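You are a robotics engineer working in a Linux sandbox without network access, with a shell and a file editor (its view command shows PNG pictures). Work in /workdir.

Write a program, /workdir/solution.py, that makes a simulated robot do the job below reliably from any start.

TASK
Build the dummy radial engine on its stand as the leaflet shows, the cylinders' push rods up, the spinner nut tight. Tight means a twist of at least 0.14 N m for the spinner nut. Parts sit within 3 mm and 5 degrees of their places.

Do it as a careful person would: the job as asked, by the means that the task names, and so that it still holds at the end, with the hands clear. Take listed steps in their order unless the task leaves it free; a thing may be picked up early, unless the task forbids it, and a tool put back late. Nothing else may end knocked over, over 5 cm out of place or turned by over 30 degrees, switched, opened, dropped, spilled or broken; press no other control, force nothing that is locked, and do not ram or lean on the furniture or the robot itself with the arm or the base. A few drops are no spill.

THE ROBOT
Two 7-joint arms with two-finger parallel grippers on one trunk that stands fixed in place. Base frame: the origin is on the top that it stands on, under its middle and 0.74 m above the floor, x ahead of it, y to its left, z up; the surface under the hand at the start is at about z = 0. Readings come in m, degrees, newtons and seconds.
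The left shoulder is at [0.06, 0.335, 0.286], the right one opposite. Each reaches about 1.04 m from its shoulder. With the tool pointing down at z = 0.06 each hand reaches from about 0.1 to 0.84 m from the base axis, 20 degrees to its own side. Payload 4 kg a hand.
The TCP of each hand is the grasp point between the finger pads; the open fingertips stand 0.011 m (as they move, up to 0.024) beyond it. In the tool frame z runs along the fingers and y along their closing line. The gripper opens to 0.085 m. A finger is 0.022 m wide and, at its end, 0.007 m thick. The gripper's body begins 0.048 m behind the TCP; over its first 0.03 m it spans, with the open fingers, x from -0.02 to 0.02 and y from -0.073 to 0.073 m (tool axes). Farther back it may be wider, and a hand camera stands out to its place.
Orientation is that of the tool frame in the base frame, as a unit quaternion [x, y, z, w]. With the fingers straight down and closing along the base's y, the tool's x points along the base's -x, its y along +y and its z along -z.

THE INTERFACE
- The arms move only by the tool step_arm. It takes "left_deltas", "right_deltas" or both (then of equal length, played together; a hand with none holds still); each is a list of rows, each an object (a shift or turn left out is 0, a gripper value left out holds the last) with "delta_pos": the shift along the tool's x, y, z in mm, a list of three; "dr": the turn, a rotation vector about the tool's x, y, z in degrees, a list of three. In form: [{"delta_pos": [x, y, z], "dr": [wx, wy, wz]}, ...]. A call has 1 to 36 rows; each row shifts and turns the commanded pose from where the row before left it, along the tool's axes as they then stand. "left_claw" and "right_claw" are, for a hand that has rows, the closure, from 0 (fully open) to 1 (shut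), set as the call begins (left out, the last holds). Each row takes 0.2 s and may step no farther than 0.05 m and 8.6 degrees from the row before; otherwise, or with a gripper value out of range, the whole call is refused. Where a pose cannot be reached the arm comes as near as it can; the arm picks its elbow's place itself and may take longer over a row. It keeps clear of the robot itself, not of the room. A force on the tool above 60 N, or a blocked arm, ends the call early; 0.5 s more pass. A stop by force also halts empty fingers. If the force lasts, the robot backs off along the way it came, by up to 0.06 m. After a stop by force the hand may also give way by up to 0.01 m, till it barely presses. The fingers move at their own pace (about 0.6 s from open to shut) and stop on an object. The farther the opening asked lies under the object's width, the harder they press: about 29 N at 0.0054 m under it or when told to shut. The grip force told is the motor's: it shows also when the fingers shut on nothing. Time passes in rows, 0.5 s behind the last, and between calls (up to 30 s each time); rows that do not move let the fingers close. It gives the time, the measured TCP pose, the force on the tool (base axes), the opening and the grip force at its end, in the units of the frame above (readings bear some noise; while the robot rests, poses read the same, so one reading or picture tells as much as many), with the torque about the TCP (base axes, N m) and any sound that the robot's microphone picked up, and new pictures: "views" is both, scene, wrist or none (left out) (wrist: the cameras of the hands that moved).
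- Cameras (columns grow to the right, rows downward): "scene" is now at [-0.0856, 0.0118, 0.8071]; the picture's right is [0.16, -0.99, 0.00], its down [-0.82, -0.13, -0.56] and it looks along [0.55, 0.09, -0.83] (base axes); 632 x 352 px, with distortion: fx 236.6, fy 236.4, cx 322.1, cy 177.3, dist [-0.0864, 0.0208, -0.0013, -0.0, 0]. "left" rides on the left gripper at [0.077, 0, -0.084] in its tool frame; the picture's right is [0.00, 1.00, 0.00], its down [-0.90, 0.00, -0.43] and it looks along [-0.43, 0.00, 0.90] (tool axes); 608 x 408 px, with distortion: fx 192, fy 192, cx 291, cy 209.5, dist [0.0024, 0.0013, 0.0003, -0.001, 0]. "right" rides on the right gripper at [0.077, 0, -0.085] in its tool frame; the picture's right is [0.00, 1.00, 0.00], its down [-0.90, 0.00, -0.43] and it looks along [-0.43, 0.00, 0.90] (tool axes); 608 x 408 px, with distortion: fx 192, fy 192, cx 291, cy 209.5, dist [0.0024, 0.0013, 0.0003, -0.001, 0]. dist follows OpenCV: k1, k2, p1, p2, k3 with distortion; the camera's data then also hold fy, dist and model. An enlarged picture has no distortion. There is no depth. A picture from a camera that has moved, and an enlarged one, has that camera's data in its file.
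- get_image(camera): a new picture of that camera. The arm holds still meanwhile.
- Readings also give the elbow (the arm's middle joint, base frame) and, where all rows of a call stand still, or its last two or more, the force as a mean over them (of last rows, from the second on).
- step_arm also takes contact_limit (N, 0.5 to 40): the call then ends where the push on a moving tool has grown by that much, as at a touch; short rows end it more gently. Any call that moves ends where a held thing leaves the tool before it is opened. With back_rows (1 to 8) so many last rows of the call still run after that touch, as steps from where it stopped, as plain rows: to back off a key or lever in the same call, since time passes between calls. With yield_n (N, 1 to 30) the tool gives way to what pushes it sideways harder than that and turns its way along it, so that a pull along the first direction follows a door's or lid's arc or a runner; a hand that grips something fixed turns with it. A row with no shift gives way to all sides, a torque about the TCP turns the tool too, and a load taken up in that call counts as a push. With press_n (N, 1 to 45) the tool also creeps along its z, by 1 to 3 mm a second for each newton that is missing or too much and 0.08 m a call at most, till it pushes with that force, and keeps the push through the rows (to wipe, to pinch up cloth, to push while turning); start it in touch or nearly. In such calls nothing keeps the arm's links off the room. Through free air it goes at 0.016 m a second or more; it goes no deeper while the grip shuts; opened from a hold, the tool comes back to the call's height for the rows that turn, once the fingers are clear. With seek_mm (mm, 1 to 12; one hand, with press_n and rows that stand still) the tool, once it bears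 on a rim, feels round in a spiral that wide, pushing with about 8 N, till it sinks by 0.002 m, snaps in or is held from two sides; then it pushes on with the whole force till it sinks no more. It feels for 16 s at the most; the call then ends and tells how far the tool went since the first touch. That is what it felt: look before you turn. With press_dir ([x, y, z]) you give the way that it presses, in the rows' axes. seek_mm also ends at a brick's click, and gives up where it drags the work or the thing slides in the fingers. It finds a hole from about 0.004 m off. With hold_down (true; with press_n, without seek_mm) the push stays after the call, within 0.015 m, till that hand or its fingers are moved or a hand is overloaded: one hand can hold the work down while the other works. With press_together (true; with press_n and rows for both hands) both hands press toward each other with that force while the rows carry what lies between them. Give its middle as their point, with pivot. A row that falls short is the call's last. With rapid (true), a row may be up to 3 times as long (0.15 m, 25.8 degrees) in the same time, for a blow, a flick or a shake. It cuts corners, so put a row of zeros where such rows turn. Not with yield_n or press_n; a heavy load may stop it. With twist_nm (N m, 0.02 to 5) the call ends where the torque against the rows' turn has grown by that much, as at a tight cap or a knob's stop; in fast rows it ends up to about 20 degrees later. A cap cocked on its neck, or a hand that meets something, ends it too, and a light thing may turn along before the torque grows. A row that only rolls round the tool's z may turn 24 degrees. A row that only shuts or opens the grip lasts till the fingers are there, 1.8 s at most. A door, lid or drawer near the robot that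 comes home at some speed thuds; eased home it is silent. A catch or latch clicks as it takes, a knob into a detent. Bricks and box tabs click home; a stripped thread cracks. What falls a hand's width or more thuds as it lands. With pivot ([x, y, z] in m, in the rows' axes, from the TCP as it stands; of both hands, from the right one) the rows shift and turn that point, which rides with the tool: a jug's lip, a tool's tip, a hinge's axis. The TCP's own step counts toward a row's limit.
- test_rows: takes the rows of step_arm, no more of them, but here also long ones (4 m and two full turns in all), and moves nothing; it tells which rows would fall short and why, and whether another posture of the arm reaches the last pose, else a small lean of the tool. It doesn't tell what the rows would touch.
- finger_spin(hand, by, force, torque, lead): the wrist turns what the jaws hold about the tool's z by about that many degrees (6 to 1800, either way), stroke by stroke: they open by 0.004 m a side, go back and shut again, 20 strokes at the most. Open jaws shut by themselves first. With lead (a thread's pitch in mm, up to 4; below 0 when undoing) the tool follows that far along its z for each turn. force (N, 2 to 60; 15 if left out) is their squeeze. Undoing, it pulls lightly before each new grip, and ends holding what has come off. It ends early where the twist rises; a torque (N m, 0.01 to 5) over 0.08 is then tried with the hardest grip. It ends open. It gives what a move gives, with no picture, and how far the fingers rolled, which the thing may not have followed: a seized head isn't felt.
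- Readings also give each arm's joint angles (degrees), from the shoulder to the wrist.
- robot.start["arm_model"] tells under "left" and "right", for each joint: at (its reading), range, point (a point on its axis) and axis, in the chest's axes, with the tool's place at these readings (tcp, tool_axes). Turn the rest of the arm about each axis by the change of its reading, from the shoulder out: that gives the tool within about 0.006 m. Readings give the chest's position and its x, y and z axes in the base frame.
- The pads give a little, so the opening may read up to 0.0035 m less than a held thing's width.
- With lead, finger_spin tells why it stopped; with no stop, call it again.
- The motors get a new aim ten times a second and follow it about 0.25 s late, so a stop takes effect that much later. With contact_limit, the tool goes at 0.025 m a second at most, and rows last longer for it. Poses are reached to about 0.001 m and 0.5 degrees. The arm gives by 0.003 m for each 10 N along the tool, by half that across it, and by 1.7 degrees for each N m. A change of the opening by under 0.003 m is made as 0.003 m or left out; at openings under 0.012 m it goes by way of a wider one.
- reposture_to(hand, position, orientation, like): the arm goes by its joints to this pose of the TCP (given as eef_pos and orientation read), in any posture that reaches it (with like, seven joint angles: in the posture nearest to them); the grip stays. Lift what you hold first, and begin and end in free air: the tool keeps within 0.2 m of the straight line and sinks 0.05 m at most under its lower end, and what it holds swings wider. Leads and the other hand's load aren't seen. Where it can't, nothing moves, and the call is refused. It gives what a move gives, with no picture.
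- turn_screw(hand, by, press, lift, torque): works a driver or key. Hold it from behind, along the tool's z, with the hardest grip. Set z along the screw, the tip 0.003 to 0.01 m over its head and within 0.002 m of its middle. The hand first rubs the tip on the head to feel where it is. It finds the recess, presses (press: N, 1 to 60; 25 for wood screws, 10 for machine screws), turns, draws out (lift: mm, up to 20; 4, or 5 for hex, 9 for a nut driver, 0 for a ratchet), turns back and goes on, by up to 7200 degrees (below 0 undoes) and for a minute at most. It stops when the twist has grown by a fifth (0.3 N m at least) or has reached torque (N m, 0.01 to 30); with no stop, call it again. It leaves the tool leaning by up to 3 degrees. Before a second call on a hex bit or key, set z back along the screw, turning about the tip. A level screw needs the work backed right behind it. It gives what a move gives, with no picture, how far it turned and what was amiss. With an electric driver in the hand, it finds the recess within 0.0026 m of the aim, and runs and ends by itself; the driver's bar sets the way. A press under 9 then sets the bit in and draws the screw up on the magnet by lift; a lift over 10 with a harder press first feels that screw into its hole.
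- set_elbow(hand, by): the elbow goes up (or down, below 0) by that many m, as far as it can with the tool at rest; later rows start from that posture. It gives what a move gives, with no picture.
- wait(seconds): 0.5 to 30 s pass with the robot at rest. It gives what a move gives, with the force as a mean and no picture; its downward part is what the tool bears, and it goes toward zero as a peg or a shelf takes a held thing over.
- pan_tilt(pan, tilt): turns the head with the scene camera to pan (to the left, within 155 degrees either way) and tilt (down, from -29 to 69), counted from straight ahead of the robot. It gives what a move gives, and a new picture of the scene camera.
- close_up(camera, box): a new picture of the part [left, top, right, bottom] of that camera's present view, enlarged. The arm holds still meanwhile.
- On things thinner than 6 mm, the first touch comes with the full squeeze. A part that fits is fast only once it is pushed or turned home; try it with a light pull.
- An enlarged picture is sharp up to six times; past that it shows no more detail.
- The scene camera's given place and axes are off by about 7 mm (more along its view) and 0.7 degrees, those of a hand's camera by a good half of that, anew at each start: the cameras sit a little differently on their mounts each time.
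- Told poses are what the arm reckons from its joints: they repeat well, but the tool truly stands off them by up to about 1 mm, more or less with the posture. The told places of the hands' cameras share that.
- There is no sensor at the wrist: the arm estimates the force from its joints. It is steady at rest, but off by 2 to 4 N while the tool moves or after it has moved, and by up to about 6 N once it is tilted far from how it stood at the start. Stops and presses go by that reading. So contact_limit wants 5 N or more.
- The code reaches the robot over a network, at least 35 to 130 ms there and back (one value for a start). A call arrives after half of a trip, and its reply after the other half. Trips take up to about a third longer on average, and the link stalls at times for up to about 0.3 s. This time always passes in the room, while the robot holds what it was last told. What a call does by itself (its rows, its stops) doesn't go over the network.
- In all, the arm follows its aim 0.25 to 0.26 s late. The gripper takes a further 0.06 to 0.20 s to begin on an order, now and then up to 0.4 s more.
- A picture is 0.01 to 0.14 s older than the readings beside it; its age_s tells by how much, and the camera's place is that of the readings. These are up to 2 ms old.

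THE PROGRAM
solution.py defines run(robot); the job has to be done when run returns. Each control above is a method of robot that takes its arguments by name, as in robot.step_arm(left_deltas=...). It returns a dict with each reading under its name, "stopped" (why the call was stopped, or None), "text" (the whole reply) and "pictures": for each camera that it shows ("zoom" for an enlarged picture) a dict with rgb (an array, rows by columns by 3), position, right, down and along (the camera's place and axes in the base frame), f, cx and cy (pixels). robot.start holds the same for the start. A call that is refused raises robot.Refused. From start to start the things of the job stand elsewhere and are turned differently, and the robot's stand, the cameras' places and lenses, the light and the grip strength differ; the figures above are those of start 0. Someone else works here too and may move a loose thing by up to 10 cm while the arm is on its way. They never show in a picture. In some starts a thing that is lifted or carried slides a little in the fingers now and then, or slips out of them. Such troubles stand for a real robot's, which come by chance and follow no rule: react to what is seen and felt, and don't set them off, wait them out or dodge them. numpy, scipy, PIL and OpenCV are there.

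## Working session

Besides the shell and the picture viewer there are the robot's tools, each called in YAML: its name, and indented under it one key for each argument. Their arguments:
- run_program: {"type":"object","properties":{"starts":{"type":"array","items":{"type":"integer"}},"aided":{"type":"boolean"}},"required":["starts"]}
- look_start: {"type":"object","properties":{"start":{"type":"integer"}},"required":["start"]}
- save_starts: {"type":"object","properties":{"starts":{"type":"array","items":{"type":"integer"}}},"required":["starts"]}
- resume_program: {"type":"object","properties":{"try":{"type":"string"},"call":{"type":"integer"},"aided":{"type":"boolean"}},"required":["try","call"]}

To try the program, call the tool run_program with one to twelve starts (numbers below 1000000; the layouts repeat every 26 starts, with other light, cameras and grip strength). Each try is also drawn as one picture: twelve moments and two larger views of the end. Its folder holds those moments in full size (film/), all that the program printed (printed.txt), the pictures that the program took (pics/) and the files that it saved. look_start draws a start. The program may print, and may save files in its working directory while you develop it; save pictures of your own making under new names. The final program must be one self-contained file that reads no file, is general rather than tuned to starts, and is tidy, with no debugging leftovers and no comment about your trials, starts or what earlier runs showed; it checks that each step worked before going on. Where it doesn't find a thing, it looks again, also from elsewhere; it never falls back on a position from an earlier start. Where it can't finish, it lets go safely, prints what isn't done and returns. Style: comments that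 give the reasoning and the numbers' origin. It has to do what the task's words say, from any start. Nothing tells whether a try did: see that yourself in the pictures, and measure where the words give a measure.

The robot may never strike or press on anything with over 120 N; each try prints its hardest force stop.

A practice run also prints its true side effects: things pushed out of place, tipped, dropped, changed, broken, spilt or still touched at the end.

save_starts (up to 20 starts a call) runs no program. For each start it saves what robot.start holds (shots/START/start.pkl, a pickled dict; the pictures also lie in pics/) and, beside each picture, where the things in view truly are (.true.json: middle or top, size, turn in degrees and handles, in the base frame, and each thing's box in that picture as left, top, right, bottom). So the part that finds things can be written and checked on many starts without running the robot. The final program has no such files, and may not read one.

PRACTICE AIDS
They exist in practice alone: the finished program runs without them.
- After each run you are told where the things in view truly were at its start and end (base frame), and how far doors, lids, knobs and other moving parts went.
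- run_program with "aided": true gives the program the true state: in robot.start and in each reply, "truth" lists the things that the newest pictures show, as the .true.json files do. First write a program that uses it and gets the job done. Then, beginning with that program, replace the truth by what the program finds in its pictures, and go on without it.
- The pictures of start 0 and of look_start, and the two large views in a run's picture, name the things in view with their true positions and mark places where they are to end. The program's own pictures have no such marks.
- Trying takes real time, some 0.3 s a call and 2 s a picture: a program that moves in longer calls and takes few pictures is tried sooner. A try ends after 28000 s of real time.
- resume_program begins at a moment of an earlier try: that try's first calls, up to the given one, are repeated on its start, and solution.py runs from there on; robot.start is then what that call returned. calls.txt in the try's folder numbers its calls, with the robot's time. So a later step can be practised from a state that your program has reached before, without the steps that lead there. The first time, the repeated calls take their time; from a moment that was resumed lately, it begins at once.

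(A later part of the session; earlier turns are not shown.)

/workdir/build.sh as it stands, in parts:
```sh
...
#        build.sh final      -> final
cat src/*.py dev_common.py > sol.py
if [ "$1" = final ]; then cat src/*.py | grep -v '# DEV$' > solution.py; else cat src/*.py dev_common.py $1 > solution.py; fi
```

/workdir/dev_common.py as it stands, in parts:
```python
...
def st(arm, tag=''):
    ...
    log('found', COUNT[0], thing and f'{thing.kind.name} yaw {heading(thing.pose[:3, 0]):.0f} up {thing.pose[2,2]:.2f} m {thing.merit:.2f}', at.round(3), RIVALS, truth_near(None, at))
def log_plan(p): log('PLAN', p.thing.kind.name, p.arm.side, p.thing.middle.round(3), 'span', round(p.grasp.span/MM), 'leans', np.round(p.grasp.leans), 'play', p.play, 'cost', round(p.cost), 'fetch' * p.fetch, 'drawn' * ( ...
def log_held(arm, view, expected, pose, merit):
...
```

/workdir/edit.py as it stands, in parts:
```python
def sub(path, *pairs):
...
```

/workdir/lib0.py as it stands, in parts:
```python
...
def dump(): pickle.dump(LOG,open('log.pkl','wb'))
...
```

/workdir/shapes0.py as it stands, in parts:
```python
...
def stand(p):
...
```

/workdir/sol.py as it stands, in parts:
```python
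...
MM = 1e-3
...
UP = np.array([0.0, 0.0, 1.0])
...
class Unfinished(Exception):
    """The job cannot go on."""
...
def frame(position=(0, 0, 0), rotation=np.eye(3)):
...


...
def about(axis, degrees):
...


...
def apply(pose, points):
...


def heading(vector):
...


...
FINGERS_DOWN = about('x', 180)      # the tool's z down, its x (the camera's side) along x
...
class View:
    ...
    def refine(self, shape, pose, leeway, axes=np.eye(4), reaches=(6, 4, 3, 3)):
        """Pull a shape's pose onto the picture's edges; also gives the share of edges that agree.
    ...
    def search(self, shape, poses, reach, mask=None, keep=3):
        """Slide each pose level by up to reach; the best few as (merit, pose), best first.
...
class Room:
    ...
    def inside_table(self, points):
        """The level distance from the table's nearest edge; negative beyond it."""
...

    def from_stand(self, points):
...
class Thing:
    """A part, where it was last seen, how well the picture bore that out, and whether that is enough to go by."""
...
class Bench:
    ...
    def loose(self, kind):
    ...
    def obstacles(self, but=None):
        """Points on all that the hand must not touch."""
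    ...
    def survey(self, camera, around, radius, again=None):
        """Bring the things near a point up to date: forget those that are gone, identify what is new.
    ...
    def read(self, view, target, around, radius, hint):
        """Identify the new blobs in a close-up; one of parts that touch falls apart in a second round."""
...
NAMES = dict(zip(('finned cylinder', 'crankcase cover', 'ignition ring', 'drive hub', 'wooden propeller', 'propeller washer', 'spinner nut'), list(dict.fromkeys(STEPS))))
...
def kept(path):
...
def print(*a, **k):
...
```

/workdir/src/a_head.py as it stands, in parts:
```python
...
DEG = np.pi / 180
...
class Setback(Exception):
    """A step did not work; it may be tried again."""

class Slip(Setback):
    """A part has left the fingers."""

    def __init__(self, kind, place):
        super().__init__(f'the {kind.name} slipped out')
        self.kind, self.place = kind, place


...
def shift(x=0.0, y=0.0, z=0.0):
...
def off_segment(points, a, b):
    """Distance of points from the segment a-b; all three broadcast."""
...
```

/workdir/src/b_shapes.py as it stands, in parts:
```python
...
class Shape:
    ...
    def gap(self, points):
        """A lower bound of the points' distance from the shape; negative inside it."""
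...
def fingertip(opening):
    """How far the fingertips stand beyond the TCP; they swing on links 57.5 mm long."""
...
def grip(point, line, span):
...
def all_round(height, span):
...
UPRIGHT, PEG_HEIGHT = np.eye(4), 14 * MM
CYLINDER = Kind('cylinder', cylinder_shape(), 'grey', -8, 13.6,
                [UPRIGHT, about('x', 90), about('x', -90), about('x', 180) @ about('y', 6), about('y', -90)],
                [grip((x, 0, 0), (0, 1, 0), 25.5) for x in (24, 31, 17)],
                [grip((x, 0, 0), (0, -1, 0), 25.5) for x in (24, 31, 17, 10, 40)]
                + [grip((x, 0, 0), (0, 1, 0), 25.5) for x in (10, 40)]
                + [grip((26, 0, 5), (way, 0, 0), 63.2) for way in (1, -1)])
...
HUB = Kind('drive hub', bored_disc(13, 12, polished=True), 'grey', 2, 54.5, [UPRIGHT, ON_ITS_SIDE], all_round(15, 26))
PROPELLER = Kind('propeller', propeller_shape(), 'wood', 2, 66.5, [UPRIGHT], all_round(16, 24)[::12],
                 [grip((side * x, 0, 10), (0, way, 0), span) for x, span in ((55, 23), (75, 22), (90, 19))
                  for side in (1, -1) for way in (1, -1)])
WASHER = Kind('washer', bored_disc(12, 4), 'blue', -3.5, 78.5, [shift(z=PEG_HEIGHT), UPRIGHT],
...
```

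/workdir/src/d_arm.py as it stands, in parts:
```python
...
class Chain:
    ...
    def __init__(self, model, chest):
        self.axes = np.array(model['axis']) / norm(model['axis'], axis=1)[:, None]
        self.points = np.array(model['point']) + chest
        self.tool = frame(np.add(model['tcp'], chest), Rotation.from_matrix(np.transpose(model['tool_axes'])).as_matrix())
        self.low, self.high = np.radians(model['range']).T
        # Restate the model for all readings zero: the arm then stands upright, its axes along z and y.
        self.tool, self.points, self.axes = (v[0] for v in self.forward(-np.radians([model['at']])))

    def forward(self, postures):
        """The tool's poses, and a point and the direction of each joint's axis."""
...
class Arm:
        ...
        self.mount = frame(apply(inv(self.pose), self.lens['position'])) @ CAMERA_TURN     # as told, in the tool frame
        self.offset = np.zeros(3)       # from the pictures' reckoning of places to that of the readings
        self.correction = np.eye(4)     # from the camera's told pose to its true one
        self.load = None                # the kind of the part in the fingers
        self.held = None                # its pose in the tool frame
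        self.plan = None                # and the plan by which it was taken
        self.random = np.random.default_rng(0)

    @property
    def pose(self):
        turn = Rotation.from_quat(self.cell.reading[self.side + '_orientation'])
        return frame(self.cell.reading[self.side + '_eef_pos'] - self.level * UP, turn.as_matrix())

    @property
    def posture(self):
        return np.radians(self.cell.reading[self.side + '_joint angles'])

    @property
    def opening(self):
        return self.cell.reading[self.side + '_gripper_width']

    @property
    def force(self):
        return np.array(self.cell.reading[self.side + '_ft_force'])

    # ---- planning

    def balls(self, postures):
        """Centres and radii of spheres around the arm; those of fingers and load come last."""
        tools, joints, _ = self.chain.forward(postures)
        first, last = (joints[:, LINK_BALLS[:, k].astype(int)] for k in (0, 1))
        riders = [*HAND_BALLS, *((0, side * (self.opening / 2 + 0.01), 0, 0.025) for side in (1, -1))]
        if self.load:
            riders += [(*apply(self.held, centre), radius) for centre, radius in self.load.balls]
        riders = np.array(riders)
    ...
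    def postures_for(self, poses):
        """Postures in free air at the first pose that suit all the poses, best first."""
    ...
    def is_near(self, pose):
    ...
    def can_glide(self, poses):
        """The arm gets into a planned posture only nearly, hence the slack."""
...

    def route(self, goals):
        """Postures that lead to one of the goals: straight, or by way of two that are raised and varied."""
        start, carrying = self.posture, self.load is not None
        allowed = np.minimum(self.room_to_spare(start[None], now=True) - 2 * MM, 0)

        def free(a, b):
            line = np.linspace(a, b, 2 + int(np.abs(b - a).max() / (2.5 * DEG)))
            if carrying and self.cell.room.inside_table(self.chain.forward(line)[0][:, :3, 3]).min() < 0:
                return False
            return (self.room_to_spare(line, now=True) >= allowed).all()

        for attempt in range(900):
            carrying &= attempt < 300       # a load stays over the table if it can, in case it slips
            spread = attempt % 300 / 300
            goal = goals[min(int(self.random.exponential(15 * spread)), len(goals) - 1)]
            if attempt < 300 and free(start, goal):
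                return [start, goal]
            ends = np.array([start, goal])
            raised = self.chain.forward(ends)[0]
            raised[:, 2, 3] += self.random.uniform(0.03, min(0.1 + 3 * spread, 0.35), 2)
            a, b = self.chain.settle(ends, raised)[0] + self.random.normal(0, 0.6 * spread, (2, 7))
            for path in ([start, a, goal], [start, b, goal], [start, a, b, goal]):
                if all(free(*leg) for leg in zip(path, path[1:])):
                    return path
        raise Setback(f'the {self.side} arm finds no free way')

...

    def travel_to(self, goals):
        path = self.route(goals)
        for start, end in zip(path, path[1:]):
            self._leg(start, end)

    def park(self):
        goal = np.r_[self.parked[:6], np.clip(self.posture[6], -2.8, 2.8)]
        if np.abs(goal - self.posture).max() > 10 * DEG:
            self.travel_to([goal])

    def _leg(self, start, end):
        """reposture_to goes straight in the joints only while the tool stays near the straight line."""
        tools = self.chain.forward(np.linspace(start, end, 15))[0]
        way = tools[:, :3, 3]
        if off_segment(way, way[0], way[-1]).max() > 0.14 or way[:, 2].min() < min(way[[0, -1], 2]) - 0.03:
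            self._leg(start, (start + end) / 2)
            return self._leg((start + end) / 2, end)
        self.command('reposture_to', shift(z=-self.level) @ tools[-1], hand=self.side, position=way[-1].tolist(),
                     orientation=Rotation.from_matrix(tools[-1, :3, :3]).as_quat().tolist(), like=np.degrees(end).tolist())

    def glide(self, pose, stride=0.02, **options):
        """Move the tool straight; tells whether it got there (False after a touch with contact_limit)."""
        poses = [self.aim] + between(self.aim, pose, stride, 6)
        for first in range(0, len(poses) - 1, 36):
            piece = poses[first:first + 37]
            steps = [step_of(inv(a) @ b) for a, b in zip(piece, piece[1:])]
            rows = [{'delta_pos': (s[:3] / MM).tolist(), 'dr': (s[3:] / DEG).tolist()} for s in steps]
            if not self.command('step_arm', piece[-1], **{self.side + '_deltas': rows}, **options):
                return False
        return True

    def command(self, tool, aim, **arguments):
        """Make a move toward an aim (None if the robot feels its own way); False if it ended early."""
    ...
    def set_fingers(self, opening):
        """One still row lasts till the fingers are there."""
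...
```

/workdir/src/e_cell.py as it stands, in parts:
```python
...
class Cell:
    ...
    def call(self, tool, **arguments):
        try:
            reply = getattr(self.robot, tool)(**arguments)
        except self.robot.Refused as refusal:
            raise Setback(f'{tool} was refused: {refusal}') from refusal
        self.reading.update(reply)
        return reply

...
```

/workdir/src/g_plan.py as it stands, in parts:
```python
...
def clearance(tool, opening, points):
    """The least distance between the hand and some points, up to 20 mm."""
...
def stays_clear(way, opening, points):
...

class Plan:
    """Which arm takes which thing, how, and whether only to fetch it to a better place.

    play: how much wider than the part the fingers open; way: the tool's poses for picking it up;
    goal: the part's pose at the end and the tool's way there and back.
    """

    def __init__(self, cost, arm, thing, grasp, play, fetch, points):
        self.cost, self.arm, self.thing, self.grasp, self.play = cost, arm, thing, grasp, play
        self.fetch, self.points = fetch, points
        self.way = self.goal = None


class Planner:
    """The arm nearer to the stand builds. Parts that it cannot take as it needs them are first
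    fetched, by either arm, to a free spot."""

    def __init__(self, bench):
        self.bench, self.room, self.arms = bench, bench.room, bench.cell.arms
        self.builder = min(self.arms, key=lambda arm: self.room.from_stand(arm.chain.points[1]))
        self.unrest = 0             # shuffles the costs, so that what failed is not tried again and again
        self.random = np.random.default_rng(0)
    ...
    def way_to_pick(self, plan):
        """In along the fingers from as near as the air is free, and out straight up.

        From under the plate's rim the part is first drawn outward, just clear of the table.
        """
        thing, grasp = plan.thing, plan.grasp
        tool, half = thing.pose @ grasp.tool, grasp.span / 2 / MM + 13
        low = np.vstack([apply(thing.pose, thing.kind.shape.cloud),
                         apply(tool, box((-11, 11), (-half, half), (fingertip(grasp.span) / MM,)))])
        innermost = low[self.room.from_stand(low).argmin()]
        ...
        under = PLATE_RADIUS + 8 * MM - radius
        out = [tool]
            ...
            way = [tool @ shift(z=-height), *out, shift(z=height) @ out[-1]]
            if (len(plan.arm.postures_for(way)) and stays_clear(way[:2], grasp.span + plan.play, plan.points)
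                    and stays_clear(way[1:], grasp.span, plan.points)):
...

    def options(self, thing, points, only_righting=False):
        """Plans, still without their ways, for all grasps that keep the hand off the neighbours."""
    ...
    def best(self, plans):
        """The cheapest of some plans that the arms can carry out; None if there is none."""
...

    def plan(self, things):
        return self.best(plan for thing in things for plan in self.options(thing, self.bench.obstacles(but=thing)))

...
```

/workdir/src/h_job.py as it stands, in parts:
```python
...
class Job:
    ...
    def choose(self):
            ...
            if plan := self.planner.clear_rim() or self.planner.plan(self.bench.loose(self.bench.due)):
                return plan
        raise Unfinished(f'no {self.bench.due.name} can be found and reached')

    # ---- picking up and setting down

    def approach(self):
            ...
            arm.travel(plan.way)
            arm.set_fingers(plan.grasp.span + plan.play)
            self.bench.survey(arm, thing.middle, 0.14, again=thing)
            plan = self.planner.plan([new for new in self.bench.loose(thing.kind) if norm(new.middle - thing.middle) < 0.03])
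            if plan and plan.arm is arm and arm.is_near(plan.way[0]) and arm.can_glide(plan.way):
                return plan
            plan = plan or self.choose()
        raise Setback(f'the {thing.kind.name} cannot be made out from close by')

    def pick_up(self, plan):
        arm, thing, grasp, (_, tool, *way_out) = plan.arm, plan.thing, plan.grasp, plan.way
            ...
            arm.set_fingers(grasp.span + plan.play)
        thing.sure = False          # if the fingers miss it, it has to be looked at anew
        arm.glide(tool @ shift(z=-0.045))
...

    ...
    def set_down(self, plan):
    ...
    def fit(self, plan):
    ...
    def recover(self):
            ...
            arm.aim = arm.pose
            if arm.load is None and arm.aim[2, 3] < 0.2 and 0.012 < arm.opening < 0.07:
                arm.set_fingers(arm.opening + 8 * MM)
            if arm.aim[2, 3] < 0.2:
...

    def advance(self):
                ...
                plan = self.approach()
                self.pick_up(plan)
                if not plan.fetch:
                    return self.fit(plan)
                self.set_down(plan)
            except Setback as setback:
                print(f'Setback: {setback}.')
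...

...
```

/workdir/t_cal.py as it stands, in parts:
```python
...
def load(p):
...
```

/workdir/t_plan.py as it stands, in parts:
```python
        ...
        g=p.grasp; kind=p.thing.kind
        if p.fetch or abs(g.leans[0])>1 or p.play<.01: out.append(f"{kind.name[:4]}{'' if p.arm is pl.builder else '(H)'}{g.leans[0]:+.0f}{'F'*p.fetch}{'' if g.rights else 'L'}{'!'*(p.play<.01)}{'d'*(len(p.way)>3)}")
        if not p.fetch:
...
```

View /workdir/tmp/m.png

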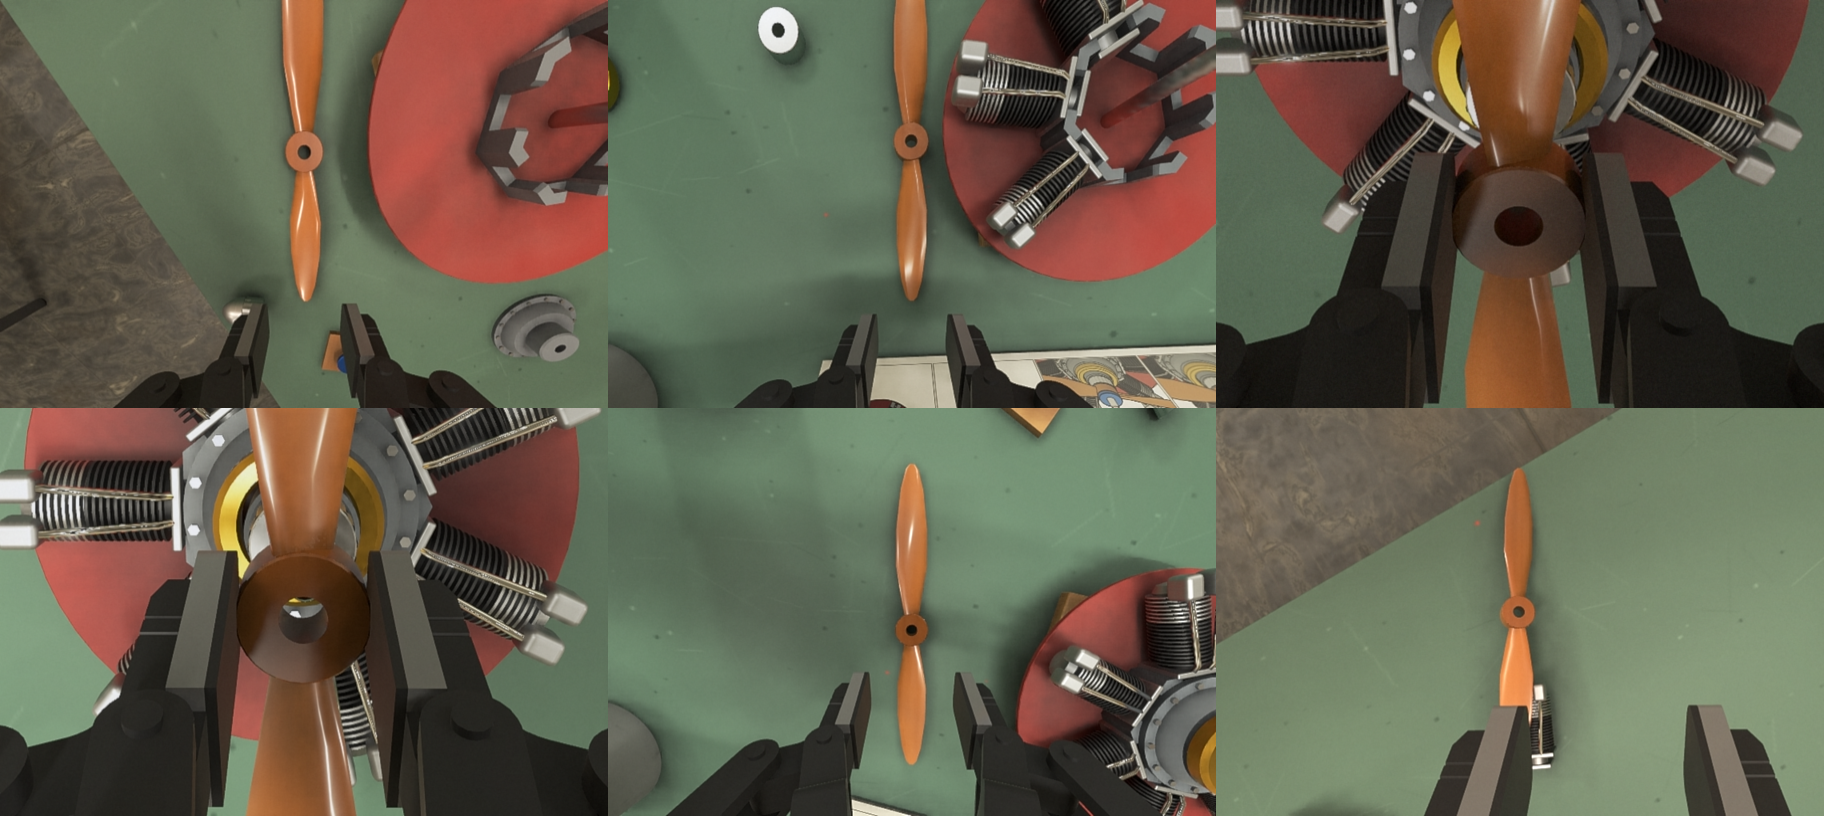

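```bash
cd /workdir
python - <<'EOF'
from edit import sub
sub('a_head.py', '''class Slip(Setback):''', '''class Refusal(Setback):
    """The robot would not make a move; nothing has moved."""


class Slip(Setback):''')
sub('e_cell.py', "raise Setback(f'{tool} was refused", "raise Refusal(f'{tool} was refused")
sub('d_arm.py',
"        self.low, self.high = np.radians(model['range']).T\n",
"        self.low, self.high = np.radians(model['range']).T\n        self.low[5] = 6 * DEG           # the wrist stays bent one way: the robot refuses moves that end with it straight\n",
('    def route(self, goals):', '        start, carrying'), '''    def route(self, goals, roundabout=False):
        """Postures that lead to one of the goals: straight, or by way of two that are raised and varied."""
''',
"        for attempt in range(900):\n", "        for attempt in range(300 + 60 * roundabout, 1200) if roundabout else range(900):\n",
('    def travel_to(self, goals):', '    def park(self):'), '''    def travel_to(self, goals):
        """The robot may refuse a leg for reasons of its own; then another route is tried from where the arm is."""
        for attempt in range(4):
            path = self.route(goals, roundabout=attempt > 0)
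            with suppress(Refusal):
                for start, end in zip(path, path[1:]):
                    self._leg(start, end)
                return
        raise Setback(f'the robot refuses to move its {self.side} arm there')

''',
('    def _leg(self, start, end):', '    def glide('), '''    def _leg(self, start, end):
        """reposture_to goes straight in the joints only while the tool stays near the straight line."""
        tools = self.chain.forward(np.linspace(start, end, 15))[0]
        way = tools[:, :3, 3]
        if off_segment(way, way[0], way[-1]).max() < 0.14 and way[:, 2].min() > min(way[[0, -1], 2]) - 0.03:
            try:
                self.command('reposture_to', shift(z=-self.level) @ tools[-1], hand=self.side, position=way[-1].tolist(),
                             orientation=Rotation.from_matrix(tools[-1, :3, :3]).as_quat().tolist(),
                             like=np.degrees(end).tolist())
                return
            except Refusal:
                if np.abs(end - start).max() < 30 * DEG:
                    raise
        self._leg(start, (start + end) / 2)
        self._leg((start + end) / 2, end)

''')
sub('d_arm.py', ("        for attempt in range(300 + 60", "            ends = np.array"), '''        for attempt in range(60 * roundabout, 900):
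            carrying &= attempt < 300       # a load stays over the table if it can, in case it slips
            spread = attempt % 300 / 300
            goal = goals[min(int(self.random.exponential(15 * spread)), len(goals) - 1)]
            if not roundabout and free(start, goal):
                return [start, goal]
''')
EOF
./build.sh; (for k in 0 2 4 6 8 10 12 14 16 18 20 22 24; do echo $k $((k+1)); done) | xargs -P 8 -L1 python t_plan.py 2>&1 | sort -n; nproc
```

```text
0 cyli+0F driv+15 prop+30 spin+0FL spin-30F [27s max 4]
1 cyli+15 cyli+30F cove+15 driv+15 wash+30 spin-30F [32s max 6]
2 cyli+15Fd cyli+0F igni+15 spin-30F [27s max 3]
3 driv+0F prop+0F cyli-15 cyli-30 cove+15 igni+30 wash+15 spin-30F [45s max 10]
4 prop+15Fd spin(H)+30FLd cyli+15 cyli-15 cove+15 igni-30 driv+30 wash+30 spin-30F [48s max 7]
5 driv+0F prop+15F cyli-15 igni+15 wash+45 spin-30F [35s max 8]
6 cyli+15 cyli+15F cove+15 wash+45 spin+15FL spin-30F [37s max 8]
7 cyli+0F prop+15Fd cove+15 igni+45 driv+15 wash+15 spin+0FL spin-30F [46s max 8]
8 spin(H)-30Fd cyli+15 cyli+15! cove+15 igni+30 wash+30 [36s max 6]
9 driv+0F cyli+15Fd cove+15 igni+30 prop(H)+0Fd wash+45 spin-15FL spin-30F [46s max 8]
10 cyli+15 cyli+15F cove+15 igni+30 wash+30 spin+0FL spin(H)-30F [47s max 9]
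11 cyli+15Fd cyli+15 cove+15 igni+15 prop+15d wash+45 spin+0FL spin-30F [42s max 9]
12 driv+0F spin+0FLd cyli+15 cyli-15 cyli-15 cyli-45 cyli+30F cove+15 spin-30F [43s max 5]
13 cyli+0F cyli+0F cyli(H)+0F cyli+30F cyli+45F igni+30 driv+15 spin+15FL spin-30F [59s max 11]
14 spin+30FLd cyli-15 cyli-15 cove+30 igni+15 wash+15 spin-30F [30s max 6]
15 prop+0Fd cyli+0! cyli+30F cove+15 driv+15 spin+60F [29s max 5]
16 cyli+15F cyli+15 cyli+30F driv-30 wash+30 spin+30FL spin-30F [36s max 7]
17 cyli+0! cyli+15 cyli-30 cyli+0F cyli+30F spin+60F [23s max 5]
18 driv+0F prop+0F cyli+15 cyli-15 cyli+15F wash+15 spin-30F [28s max 4]
19 cyli+30Fd cyli-15 cyli-30 cyli-45 cyli+0F cyli+30F cyli(H)+0F cove+15 igni+15 spin+0FL spin-30F [42s max 7]
20 cyli+15 cyli-15 cyli-45 cyli(H)+0F cyli(H)+0F igni+15 spin+0FL spin-30F [35s max 7]
21 cyli-30 cyli+0F cove+15 driv+45 wash+30 spin-30F [21s max 4]
22 cyli+0F cove+15 igni+30 driv+15 prop+15 wash+30 spin+0FL spin-30F [28s max 4]
23 driv+0F cyli+0F spin+0FL igni+30 wash+15 spin+0FL spin-30F [21s max 7]
24 cyli+0F cyli-15 cyli-30 cove+15 igni+30 driv+15 spin-30F [24s max 5]
25 driv+0F cyli+15 cyli+30F igni+30 wash+15 spin+30FL spin-30F [18s max 3]
2
```

```bash
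cd /workdir && python - <<'EOF'
from edit import sub
sub('b_shapes.py', """[UPRIGHT], all_round(16, 24)[::12],
                 [grip((side * x, 0, 10), (0, way, 0), span) for x, span in ((55, 23), (75, 22), (90, 19))
                  for side in (1, -1) for way in (1, -1)])""", """[UPRIGHT], all_round(16, 24)[::12])""")
sub('g_plan.py', ('class Plan:', 'class Planner:'), '''class Plan:
    """Which arm takes which thing, how, and whether only to fetch it to a better place.

    grasp: None if the thing is dragged under the shut fingertips; opening: that of the fingers
    before they close; way: the tool's poses for picking it up or dragging it; goal: the part's
    pose at the end and the tool's way there and back.
    """

    def __init__(self, cost, arm, thing, grasp, opening, fetch, points):
        self.cost, self.arm, self.thing, self.grasp, self.opening = cost, arm, thing, grasp, opening
        self.fetch, self.points = fetch, points
        self.way = self.goal = None


''',
"stays_clear(way[:2], grasp.span + plan.play, plan.points)", "stays_clear(way[:2], plan.opening, plan.points)",
"arm, thing, grasp, play, fetch, points)\n\n    def best", "arm, thing, grasp, grasp.span + play, fetch, points)\n\n    def best",
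('    def plan(self, things):', None), '''    def drag(self, thing):
        """A plan to draw a flat part into the open, where the fingers have room to take it.

        This is the only way for a propeller whose hub is hemmed in: its twisted blades roll over in a grip.
        """
        kind, points = thing.kind, self.bench.obstacles(but=thing)
        if kind not in (PROPELLER, HUB) or not thing.upright:
            return None
        others, body = KDTree(points), apply(thing.pose, kind.shape.cloud)
        outward = heading(thing.middle - self.room.stand[:3, 3])
        for distance, aside in product((0.04, 0.055, 0.07, 0.09, 0.12), (0, 25, -25, 50, -50, 75, -75, 110, -110, 180)):
            step = distance * about('z', outward + aside)[:3, 0]
            moved = Thing(kind, frame(step) @ thing.pose, 2)
            swept = others.query(body + np.linspace(0, step, 12)[:, None])[0].min(1)
            if (self.room.from_stand(moved.middle) < 0.16 or self.room.inside_table(moved.middle) < 0.04
                    or swept.min() < min(swept[0], 6 * MM) or not self.best(self.options(moved, points))):
                continue
            for off, turn, arm in product((0, 4 * MM, 8 * MM), (0, 30, -30, 60, -60, 90, -90, 180), self.arms):
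                touch = thing.pose @ shift(z=kind.shape.top + fingertip(0))
                touch = frame(touch[:3, 3]) @ about('z', outward + turn) @ shift(x=off) @ FINGERS_DOWN
                way = [shift(z=0.08) @ touch, touch, frame(step) @ touch, frame(step + 0.08 * UP) @ touch]
                if (clearance(touch, 0, points) > 2 * MM and stays_clear(way, 0, points)
                        and len(arm.postures_for(way))):
                    plan = Plan(0, arm, thing, None, 0, True, points)
                    plan.way, plan.goal = way, (moved.pose, way)
                    return plan
        return None

    def plan(self, things):
        return (self.best(plan for thing in things for plan in self.options(thing, self.bench.obstacles(but=thing)))
                or next(filter(None, map(self.drag, things)), None))

    def clear_rim(self):
        """A plan for a part that hugs the plate, where the growing engine would shut it in."""
        if self.bench.due is not CYLINDER or self.unrest > 20:
            return None
        return self.plan([thing for thing in self.bench.things if thing.sure and self.room.from_stand(thing.middle) < 0.135])

    def make_room(self):
        """A plan to take a neighbour away from a due part that no hand can get at."""
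        due = [apply(thing.pose, thing.kind.shape.middle) for thing in self.bench.loose(self.bench.due)]
        others = [thing for thing in self.bench.things if thing.sure and thing.kind is not self.bench.due]
        return self.plan([thing for thing in others if due
                          and thing.kind.shape.gap(apply(inv(thing.pose), due)).min() < 0.06])
''')
sub('h_job.py',
"            arm.set_fingers(plan.grasp.span + plan.play)\n            self.bench", "            arm.set_fingers(plan.opening)\n            self.bench",
('    def pick_up(self, plan):', "        thing.sure = False"), '''    def drag(self, plan):
        """Press on the part with about 8 N (the arm gives 3 mm for 10 N) and draw it along."""
        arm, (_, touch, end, above) = plan.arm, plan.way
        plan.thing.sure = False
        arm.glide(shift(z=0.02) @ touch)
        arm.glide(shift(z=-2.5 * MM) @ touch, contact_limit=10)
        st(arm, 'press')  # DEV
        if arm.pose[2, 3] > touch[2, 3] + 3 * MM:
            raise Setback(f'the fingers met something over the {plan.thing.kind.name}')
        arm.glide(shift(z=arm.aim[2, 3] - end[2, 3]) @ end, stride=0.004)
        st(arm, 'dragged')  # DEV
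        arm.glide(above)
        plan.thing.pose = plan.goal[0]
        self.bench.survey(arm, plan.thing.middle, 0.14, again=plan.thing)

    def pick_up(self, plan):
        arm, thing, grasp, (_, tool, *way_out) = plan.arm, plan.thing, plan.grasp, plan.way
''',
"""            if plan and plan.arm is arm and arm.is_near(plan.way[0]) and arm.can_glide(plan.way):
                return plan""", """            if plan and plan.arm is arm and arm.is_near(plan.way[0]) and arm.can_glide(plan.way):
                if abs(arm.opening - plan.opening) > 3 * MM:
                    arm.set_fingers(plan.opening)
                return plan""",
"""                self.pick_up(plan)
                if not plan.fetch:
                    return self.fit(plan)
                self.set_down(plan)
""", """                if plan.grasp is None:
                    self.drag(plan)
                    continue
                self.pick_up(plan)
                if not plan.fetch:
                    return self.fit(plan)
                self.set_down(plan)
""",
"""                return plan
        raise Unfinished(f'no {self""", """                return plan
            if plan := self.planner.make_room():
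                return plan
        raise Unfinished(f'no {self""",
"            if arm.load is None and arm.aim[2, 3] < 0.2 and 0.012 < arm.opening < 0.07:\n                arm.set_fingers(arm.opening + 8 * MM)",
"            if arm.load is None and arm.aim[2, 3] < 0.2 and arm.squeezes:\n                arm.set_fingers(max(arm.opening + 8 * MM, 0.03))")
sub('d_arm.py', "    # ---- planning\n", """    @property
    def squeezes(self):
        return self.cell.reading[self.side + '_gripper_force'] > 3

    # ---- planning
""")
s=open('dev_common.py').read()
s=s.replace("'span', round(p.grasp.span/MM), 'leans', np.round(p.grasp.leans), 'play', p.play, 'cost', round(p.cost), 'fetch' * p.fetch, 'drawn' * (len(p.way) > 3))","*(('span', round(p.grasp.span/MM), 'leans', np.round(p.grasp.leans), 'open', round(p.opening/MM), 'cost', round(p.cost), 'fetch' * p.fetch, 'drawn' * (len(p.way) > 3)) if p.grasp else ('DRAG', (p.way[2] - p.way[1])[:2, 3].round(3))))")
open('dev_common.py','w').write(s)
s=open('t_plan.py').read()
s=s.replace("        if p.fetch or abs","        if g is None: out.append(f'DRAG{kind.name[:4]}{(p.way[2]-p.way[1])[:2,3].round(2).tolist()}{p.arm is pl.builder}')\n        elif p.fetch or abs").replace("p.play<.01","p.opening-g.span<.01")
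open('t_plan.py','w').write(s)
EOF
./build.sh; (echo 3 4 5 9; echo 7 15 18 11) | xargs -P 2 -L1 python t_plan.py 2>&1 | sort -n; grep -h "shut z" runs/020*/log.txt | awk '{print $(NF-1)}' | sort | uniq -c | sort -rn | head -30 | tr '\n' ' '
```

```text
                                                                                                                                                                                         ~~~^^~~~~~~~~~~~~~~~~~~~~~
    elif p.fetch or abs(g.leans[0])>1 or p.opening-g.span<.01: out.append(f"{kind.name[:4]}{'' if p.arm is pl.builder else '(H)'}{g.leans[0]:+.0f}{'F'*p.fetch}{'' if g.rights else 'L'}{'!'*(p.opening-g.span<.01)}{'d'*(len(p.way)>3)}")
  File "/workdir/t_plan.py", line 35, in <module>
Traceback (most recent call last):
TypeError: can't multiply sequence by non-int of type 'numpy.bool'
3 driv+0F DRAGprop[0.05, 0.02]True cyli-15 cyli-30 cove+15 igni+30 wash+15 spin-30F [15s max 4]
7 cyli+0F DRAGprop[-0.05, -0.02]True cove+15 igni+45 driv+15 wash+15 spin+0FL spin-30F [16s max 5]
11 cyli+15Fd cyli+15 cove+15 igni+15 prop+15d wash+45 spin+0FL spin-30F [10s max 2]
15 DRAGprop[0.03, 0.06]True cyli+0! cyli+30F cove+15 driv+15 spin+60F [8s max 1]
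18 driv+0F DRAGprop[0.03, 0.05]True cyli+15 cyli-15 cyli+15F wash+15 spin-30F [7s max 1]
     28 w=25.6      19 w=26.0      17 w=24.8      16 w=25.5      16 w=25.2      14 w=25.9       6 w=0.0       5 w=30.0       5 w=24.1       5 w=24.0       4 w=25.7       3 w=22.0       2 w=63.6       2 w=63.2       2 w=44.9       2 w=23.9       1 w=9.1       1 w=7.9       1 w=7.6       1 w=63.4       1 w=63.3       1 w=63.1       1 w=46.1       1 w=45.6       1 w=45.5       1 w=44.8       1 w=44.4       1 w=44.3       1 w=34.3       1 w=29.7 
```

```bash
cd /workdir && sed -i "s/'!'\*(p.opening-g.span<.01)/'!'*bool(p.opening-g.span<.01)/" t_plan.py && cat > t_held2.py <<'EOF'
import glob, sys, pickle
from sol import *
def fits_of(view, kind, expected):
    shape=kind.shape
    axes = about('z', heading(view.tool[:3, 1]) - 90)
    leeway = (0.7, 0.3, 0.5, 0.2, 1 if kind in (CYLINDER, PROPELLER) else 0.3, {CYLINDER: 0.5, PROPELLER: 2}.get(kind, 0))
    out=[]
    for along, down in [(a,0) for a in np.arange(-12,12.1,1.5)]+[(0,d) for d in np.arange(1.5,12.1,1.5)]:
        pose, share = view.refine(shape, frame(along*MM*axes[:3,0]-down*MM*UP) @ expected, leeway, axes, (8, 5, 3, 3))
        m=view.search(shape,[pose],0)
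        out.append((along,down,m[0][0] if m else 0,share,pose))
    return axes,out
if __name__=='__main__':
    fs=sorted(glob.glob('runs/0[12]*/k*_held.pkl')); print(len(fs)); R=[]
    for f in fs[int(sys.argv[1])::2]:
        v,d=kept(f); kind=d['kind']; e=d['guess']
        if v.tool is None or not d.get('truth'): continue
        c=[t for t in d['truth'] if NAMES.get(t['name']) is kind]
        mid=apply(e,kind.shape.middle)
        if not c: continue
        t=min(c,key=lambda t:norm(np.array(t['centre'])-mid))
        axes,out=fits_of(v,kind,e)
        R.append(dict(f=f,kind=kind.name,true=(np.array(t['centre'])-mid)@axes[:3,:3]/MM,lean=np.degrees(np.arccos(-v.tool[2,2])),
           out=[(a,dn,m,s,*((apply(p,kind.shape.middle)-mid)@axes[:3,:3]/MM)) for a,dn,m,s,p in out]))
    pickle.dump(R,open(f'tmp/held{sys.argv[1]}.pkl','wb'))
EOF
(echo 0; echo 1) | xargs -P2 -L1 python t_held2.py; python - <<'EOF'
import pickle, numpy as np
np.set_printoptions(suppress=True,linewidth=200,precision=2)
R=pickle.load(open('tmp/held0.pkl','rb'))+pickle.load(open('tmp/held1.pkl','rb'))
print(len(R))
for r in sorted(R,key=lambda r:r['f']):
    o=np.array(r['out']); sc=o[:,2]+o[:,3]; b=sc.argmax(); z=8
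    if np.linalg.norm(r['true'])>1.9 or np.linalg.norm(o[b,4:])>1.5:
        print(r['f'][5:-9],r['kind'][:6],round(r['lean']),'true',r['true'].round(1),'best',o[b,:2],round(sc[b],2),o[b,4:].round(1),'| zero',round(sc[z],2),o[z,4:].round(1))
EOF
```

```text
287
287
280
017_start17/k022 cylind 0 true [-0.2 -0.7 -0.1] best [0. 3.] 1.08 [ 0.4  0.2 -2.9] | zero 1.0 [0.1 0.  0. ]
017_start17/k023 cylind 1 true [-0.5 -0.4  0.4] best [0. 3.] 1.11 [ 0.2  0.2 -2.9] | zero 1.02 [ 0. -0.  0.]
017_start17/k024 cylind 0 true [-0.3 -0.5  0.5] best [0.  7.5] 1.15 [ 1.   0.5 -7.2] | zero 1.05 [ 0.  0. -0.]
017_start17/k025 cylind 0 true [ 0.1 -0.6 -0.3] best [0.  7.5] 1.06 [ 0.9  0.5 -7.2] | zero 0.92 [ 0.   0.1 -0.1]
017_start17/k030 cylind 0 true [ 0.5 -0.6  1.1] best [0. 3.] 1.17 [ 0.5  0.1 -2.8] | zero 1.03 [0.1 0.2 0.1]
017_start17/k031 cylind 0 true [ 0.6 -1.   0.2] best [0.  4.5] 1.14 [-0.3  0.3 -4.8] | zero 1.04 [ 0.   0.1 -0. ]
017_start17/k032 cylind 0 true [ 0.5 -0.8  0.9] best [0. 6.] 1.15 [ 0.5  0.3 -5.8] | zero 1.08 [0.1 0.1 0. ]
017_start17/k033 cylind 0 true [ 0.9 -0.6  1.2] best [0. 6.] 1.15 [ 0.5  0.3 -5.8] | zero 1.0 [-0.1  0.   0.1]
017_start17/k037 cylind 0 true [ 1.  -0.2  0.2] best [0.  1.5] 1.15 [-0.2  0.2 -1.6] | zero 1.07 [0.2 0.2 0.1]
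017_start17/k038 cylind 0 true [ 0.6 -0.4  0.1] best [0. 6.] 1.16 [ 0.6  0.3 -5.8] | zero 1.06 [0.1 0.1 0. ]
017_start17/k039 cylind 0 true [ 0.3 -1.3  1.1] best [0.  4.5] 1.13 [-0.2  0.3 -4.7] | zero 1.1 [0.1 0.1 0. ]
017_start17/k040 cylind 0 true [ 0.2 -0.4  0.9] best [0. 6.] 1.15 [ 0.5  0.3 -5.8] | zero 0.98 [-0. -0.  0.]
017_start17/k044 cylind 0 true [0.8 0.1 0. ] best [0. 6.] 1.16 [ 0.5  0.5 -5.9] | zero 1.1 [ 0.   0.2 -0.1]
017_start17/k045 cylind 0 true [ 1.1 -0.5  0.2] best [0.  4.5] 1.13 [-0.4  0.3 -4.7] | zero 1.06 [-0.   0.1  0.1]
017_start17/k046 cylind 1 true [-0.5 -1.   0.2] best [0.  4.5] 1.15 [-0.4  0.4 -4.8] | zero 1.04 [-0.1  0.2 -0. ]
017_start17/k047 cylind 1 true [ 0.8 -0.7  0.3] best [0. 6.] 1.19 [ 0.4  0.4 -5.8] | zero 0.99 [-0. -0.  0.]
017_start17/k051 cylind 0 true [-0.3 -1.1 -0.3] best [0.  7.5] 1.21 [ 0.7  0.5 -7.2] | zero 1.04 [-0.5  0.2 -0.2]
017_start17/k052 cylind 0 true [ 1.5 -0.7 -0.2] best [0. 6.] 1.14 [ 0.4  0.3 -5.8] | zero 1.03 [ 0.1  0.1 -0. ]
017_start17/k053 cylind 0 true [-0.1 -1.1  0.1] best [0. 6.] 1.16 [ 0.3  0.2 -5.9] | zero 1.05 [-0.1  0.1 -0. ]
017_start17/k054 cylind 0 true [ 0.2 -1.1  0.3] best [0. 6.] 1.09 [ 0.3  0.2 -5.9] | zero 0.97 [-0. -0.  0.]
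017_start17/k058 cylind 0 true [ 0.9 -0.3 -0. ] best [0.  4.5] 1.16 [-0.3  0.3 -4.7] | zero 1.09 [0.1 0.3 0. ]
017_start17/k059 cylind 0 true [ 0.2 -1.1 -0.1] best [0. 3.] 1.13 [ 0.2  0.1 -2.8] | zero 1.04 [0.  0.1 0. ]
017_start17/k060 cylind 1 true [ 2.7 -0.9  0.8] best [0. 3.] 1.14 [ 0.3  0.3 -3. ] | zero 1.1 [-0.1  0.1 -0. ]
017_start17/k061 cylind 1 true [ 3.4 -1.   0.1] best [0. 3.] 1.15 [ 0.4  0.2 -2.9] | zero 1.03 [0.  0.1 0. ]
017_start17/k065 cylind 0 true [ 0.6 -1.   0.7] best [0.  4.5] 1.13 [-0.3  0.3 -4.6] | zero 1.08 [0.  0.2 0. ]
017_start17/k066 cylind 1 true [ 2.5 -0.7  0.9] best [0. 0.] 1.12 [ 0.   0.1 -0.1] | zero 1.12 [ 0.   0.1 -0.1]
017_start17/k067 cylind 2 true [ 2.2 -1.3  0.3] best [0. 3.] 1.14 [ 0.3  0.3 -2.9] | zero 1.07 [0. 0. 0.]
017_start17/k068 cylind 2 true [ 2.4 -0.3  0.6] best [0. 3.] 1.13 [ 0.3  0.3 -2.8] | zero 1.0 [ 0.   0.2 -0. ]
017_start17/k072 cylind 0 true [ 1.8 -0.5  0.5] best [0. 3.] 1.18 [ 0.6  0.3 -2.7] | zero 1.07 [0.3 0.3 0.1]
017_start17/k073 cylind 1 true [ 3.1 -1.   0.3] best [0. 0.] 1.1 [ 0.   0.1 -0.1] | zero 1.1 [ 0.   0.1 -0.1]
017_start17/k074 cylind 1 true [ 2.2 -1.  -0. ] best [0. 3.] 1.11 [ 0.3  0.3 -2.9] | zero 1.08 [-0.1  0.2  0. ]
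017_start17/k075 cylind 2 true [ 2.8 -1.4  0.2] best [0. 3.] 1.14 [ 0.4  0.2 -2.8] | zero 1.09 [-0.  0.  0.]
019_start17/k053 cylind 30 true [-4.2 -0.7  0.2] best [-7.5  0. ] 1.23 [-7.2  0.1  0.9] | zero 1.06 [-0.5 -0.2 -0.3]
019_start17/k066 cylind 30 true [ 1.5  0.6 -0.2] best [1.5 0. ] 1.1 [ 1.8 -0.  -0.1] | zero 1.03 [-0.  -0.1  0.1]
019_start17/k087 propel 0 true [ 9.4 -0.9  0.1] best [10.5  0. ] 1.3 [ 9.6 -0.1 -0.4] | zero 0.58 [0.6 0.1 0.2]
019_start19/k061 cylind 30 true [-3.2 -0.5 -0.5] best [-6.  0.] 1.25 [-6.  -0.   0.3] | zero 1.08 [-0.3  0.1 -0.1]
019_start19/k071 cylind 30 true [ 2.9  0.8 -0.7] best [3. 0.] 1.17 [ 2.6  0.2 -0.1] | zero 1.05 [ 0.1  0.1 -0.1]
019_start2/k125 propel 0 true [ 7.9 -0.1  1.2] best [9. 0.] 1.25 [9.4 0.3 0.3] | zero 0.55 [ 0.1 -0.2 -0. ]
019_start4/k029 spinne 15 true [-1.3  0.3 -2.8] best [0.  4.5] 0.93 [-0.2  0.2 -4.5] | zero 0.7 [-0.4 -0.1 -0.1]
019_start4/k104 drive  30 true [0.1 0.3 0.5] best [0.  1.5] 1.62 [ 0.6  0.1 -1.5] | zero 1.54 [0.2 0.2 0. ]
019_start4/k108 propel 0 true [ 8.8  0.4 -0.4] best [9. 0.] 1.17 [ 8.7  0.  -0.1] | zero 0.57 [0.4 0.  0.2]
020_start3/k051 cylind 15 true [ 2.8 -0.5 -0.1] best [0. 0.] 1.31 [0.3 0.2 0.6] | zero 1.31 [0.3 0.2 0.6]
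020_start3/k056 cylind 30 true [ 1.3  0.6 -0.4] best [3. 0.] 1.25 [ 2.7 -0.2 -0.1] | zero 1.17 [-0.1 -0.1  0.4]
020_start45/k040 cylind 30 true [-0.2 -0.2 -3.5] best [0.  1.5] 1.24 [-0.7 -0.1 -2.4] | zero 0.83 [-0.2 -0.2 -0.1]
020_start45/k041 cylind 31 true [ 6.2 -0.4 -3.7] best [1.5 0. ] 1.3 [ 1.1  0.1 -0.9] | zero 1.24 [ 0.3  0.  -0.6]
020_start45/k042 cylind 32 true [ 6.  -1.2 -2.7] best [1.5 0. ] 1.31 [ 1.4  0.1 -0.6] | zero 1.31 [ 0.3  0.  -0.4]
020_start45/k043 cylind 30 true [ 5.9 -0.3 -2.8] best [0. 0.] 1.35 [ 0.3  0.  -0.2] | zero 1.35 [ 0.3  0.  -0.2]
020_start5/k085 drive  30 true [ 0.7  0.6 -0.2] best [0.  1.5] 1.51 [ 0.4  0.1 -1.5] | zero 1.36 [-0.   0.1  0. ]
020_start5/k103 spinne 60 true [1.1 3.  3.6] best [0.  1.5] 1.06 [-0.  -0.  -1.5] | zero 1.01 [ 0.4  0.  -0.1]
020_start5/k118 spinne 0 true [-1.   0.3 -0.6] best [0.  1.5] 1.42 [-0.   0.2 -1.5] | zero 1.35 [-0.6  0.2 -0.4]
020_start54/k059 cover 0 true [-0.4 -0.1 -2.5] best [0.  1.5] 1.43 [-0.2  0.2 -2.1] | zero 1.03 [-0.7  0.2 -0.4]
020_start54/k060 cover 0 true [ 0.4 -0.1 -2.6] best [0. 3.] 1.42 [ 0.8 -0.  -2.2] | zero 1.26 [ 0.3  0.  -1.1]
020_start54/k061 cover 0 true [ 0.6 -0.9 -1.9] best [0. 3.] 1.42 [ 0.8 -0.1 -2.1] | zero 1.31 [ 0.3 -0.1 -1. ]
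020_start54/k081 spinne 60 true [ 0.  -0.1 -0.9] best [0.  1.5] 1.41 [ 0.   0.1 -1.5] | zero 1.27 [ 0.5  0.1 -0.2]
020_start56/k028 spinne 30 true [-1.7  2.2 -0.7] best [0. 3.] 0.67 [ 0.2  0.1 -3. ] | zero 0.63 [ 0.1  0.  -0. ]
020_start56/k037 cylind 0 true [-98.4 -87.  -72.6] best [0. 0.] 1.42 [ 0.2 -0.1  0.3] | zero 1.42 [ 0.2 -0.1  0.3]
020_start56/k045 cylind 0 true [ 10.4 172.3 -72.4] best [0. 0.] 1.28 [-0.3  0.   0.1] | zero 1.28 [-0.3  0.   0.1]
020_start56/k051 cylind 0 true [163.1 145.5 -71.9] best [0. 0.] 1.34 [-0.  -0.1  0.1] | zero 1.34 [-0.  -0.1  0.1]
020_start56/k055 cylind 0 true [ -28.2 -147.8  -71.9] best [0. 0.] 1.42 [ 0.7 -0.   0.4] | zero 1.42 [ 0.7 -0.   0.4]
020_start56/k059 cylind 0 true [-110.9  -24.3  -72.1] best [0. 0.] 1.43 [ 0.  -0.1  0.1] | zero 1.43 [ 0.  -0.1  0.1]
020_start56/k063 cylind 0 true [ 120.9 -159.5  -71.9] best [0. 0.] 1.41 [ 0.1 -0.1  0.2] | zero 1.41 [ 0.1 -0.1  0.2]
020_start56/k067 cylind 15 true [-105.9   70.6  -71.9] best [-1.5  0. ] 1.24 [-1.  -0.   0.6] | zero 1.22 [-0.1 -0.   0.2]
020_start56/k071 cover 15 true [ 135.1 -183.9 -147.1] best [-1.5  0. ] 1.27 [-0.9 -0.1  0.1] | zero 1.26 [-0.8 -0.1  0.1]
020_start56/k075 igniti 30 true [-303.1 -363.   -34.3] best [0. 0.] 1.42 [-1.  -0.1  0.8] | zero 1.42 [-1.  -0.1  0.8]
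020_start56/k078 igniti 15 true [-227.5 -249.3 -147.4] best [0. 0.] 1.44 [-0.5 -0.1  0.5] | zero 1.44 [-0.5 -0.1  0.5]
020_start56/k082 drive  30 true [ 378.1   29.4 -146.7] best [0.  1.5] 1.5 [-0.1 -0.  -1.5] | zero 1.4 [-0.1 -0.1 -0.1]
020_start56/k083 drive  30 true [ 378.6   28.5 -146.6] best [0. 0.] 1.47 [-0.  -0.  -0.1] | zero 1.47 [-0.  -0.  -0.1]
020_start6/k083 washer 45 true [-1.9 -0.2  0.8] best [-1.5  0. ] 1.5 [-1.1 -0.1  0.1] | zero 1.48 [-0.9 -0.  -0. ]
020_start6/k098 spinne 54 true [-2.3 -0.6 -3.2] best [0.  4.5] 1.41 [-1.2 -0.2 -4.3] | zero 0.95 [-0.3  0.1 -0. ]
020_start64/k026 spinne 15 true [ 1.3 -1.3 -0.5] best [0. 0.] 1.06 [ 0.6 -0.   0.1] | zero 1.06 [ 0.6 -0.   0.1]
020_start64/k049 cylind 45 true [-0.2  0.4 -0.5] best [4.5 0. ] 1.18 [ 4.4  0.2 -0.5] | zero 1.15 [ 0.  -0.1 -0.1]
020_start64/k072 cover 15 true [1.9 0.4 0.7] best [0. 0.] 1.33 [0.9 0.1 0.3] | zero 1.33 [0.9 0.1 0.3]
020_start7/k065 cylind 0 true [2.5 0.2 0.8] best [1.5 0. ] 1.49 [1.7 0.2 0.3] | zero 1.2 [ 0.1 -0.  -0. ]
020_start7/k100 drive  30 true [-1. -0. -0.] best [0.  1.5] 1.35 [-0.7  0.1 -1.5] | zero 1.29 [-0.7  0.  -0.1]
020_start7/k130 spinne 39 true [ 1.3  0.4 -1.9] best [0.  1.5] 1.14 [ 0.1  0.  -1.7] | zero 0.77 [-0.2 -0.2 -0.5]
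020_start8/k041 cylind 1 true [-0.7  1.9  1.4] best [0. 0.] 1.39 [-0.1  0.   0.1] | zero 1.39 [-0.1  0.   0.1]
020_start8/k042 cylind 1 true [-1.3  1.2  1.3] best [0. 0.] 1.42 [-0.2  0.   0.2] | zero 1.42 [-0.2  0.   0.2]
020_start8/k043 cylind 0 true [-1.2  1.2 -0.9] best [-1.5  0. ] 1.37 [-1.2  0.  -0.1] | zero 1.27 [-0.2  0.1  0.1]
020_start8/k046 cylind 0 true [0.6 1.7 1. ] best [1.5 0. ] 1.39 [ 1.5 -0.1  0.3] | zero 1.32 [ 0.2 -0.1  0.2]
020_start8/k058 cylind 0 true [-2.3 -0.3 -0.1] best [-1.5  0. ] 1.43 [-0.4  0.2  0.3] | zero 1.41 [-0.2  0.2  0.1]
020_start8/k087 propel 0 true [1.8 0.5 0.5] best [0. 0.] 1.31 [ 0.7 -0.   0.3] | zero 1.31 [ 0.7 -0.   0.3]
```

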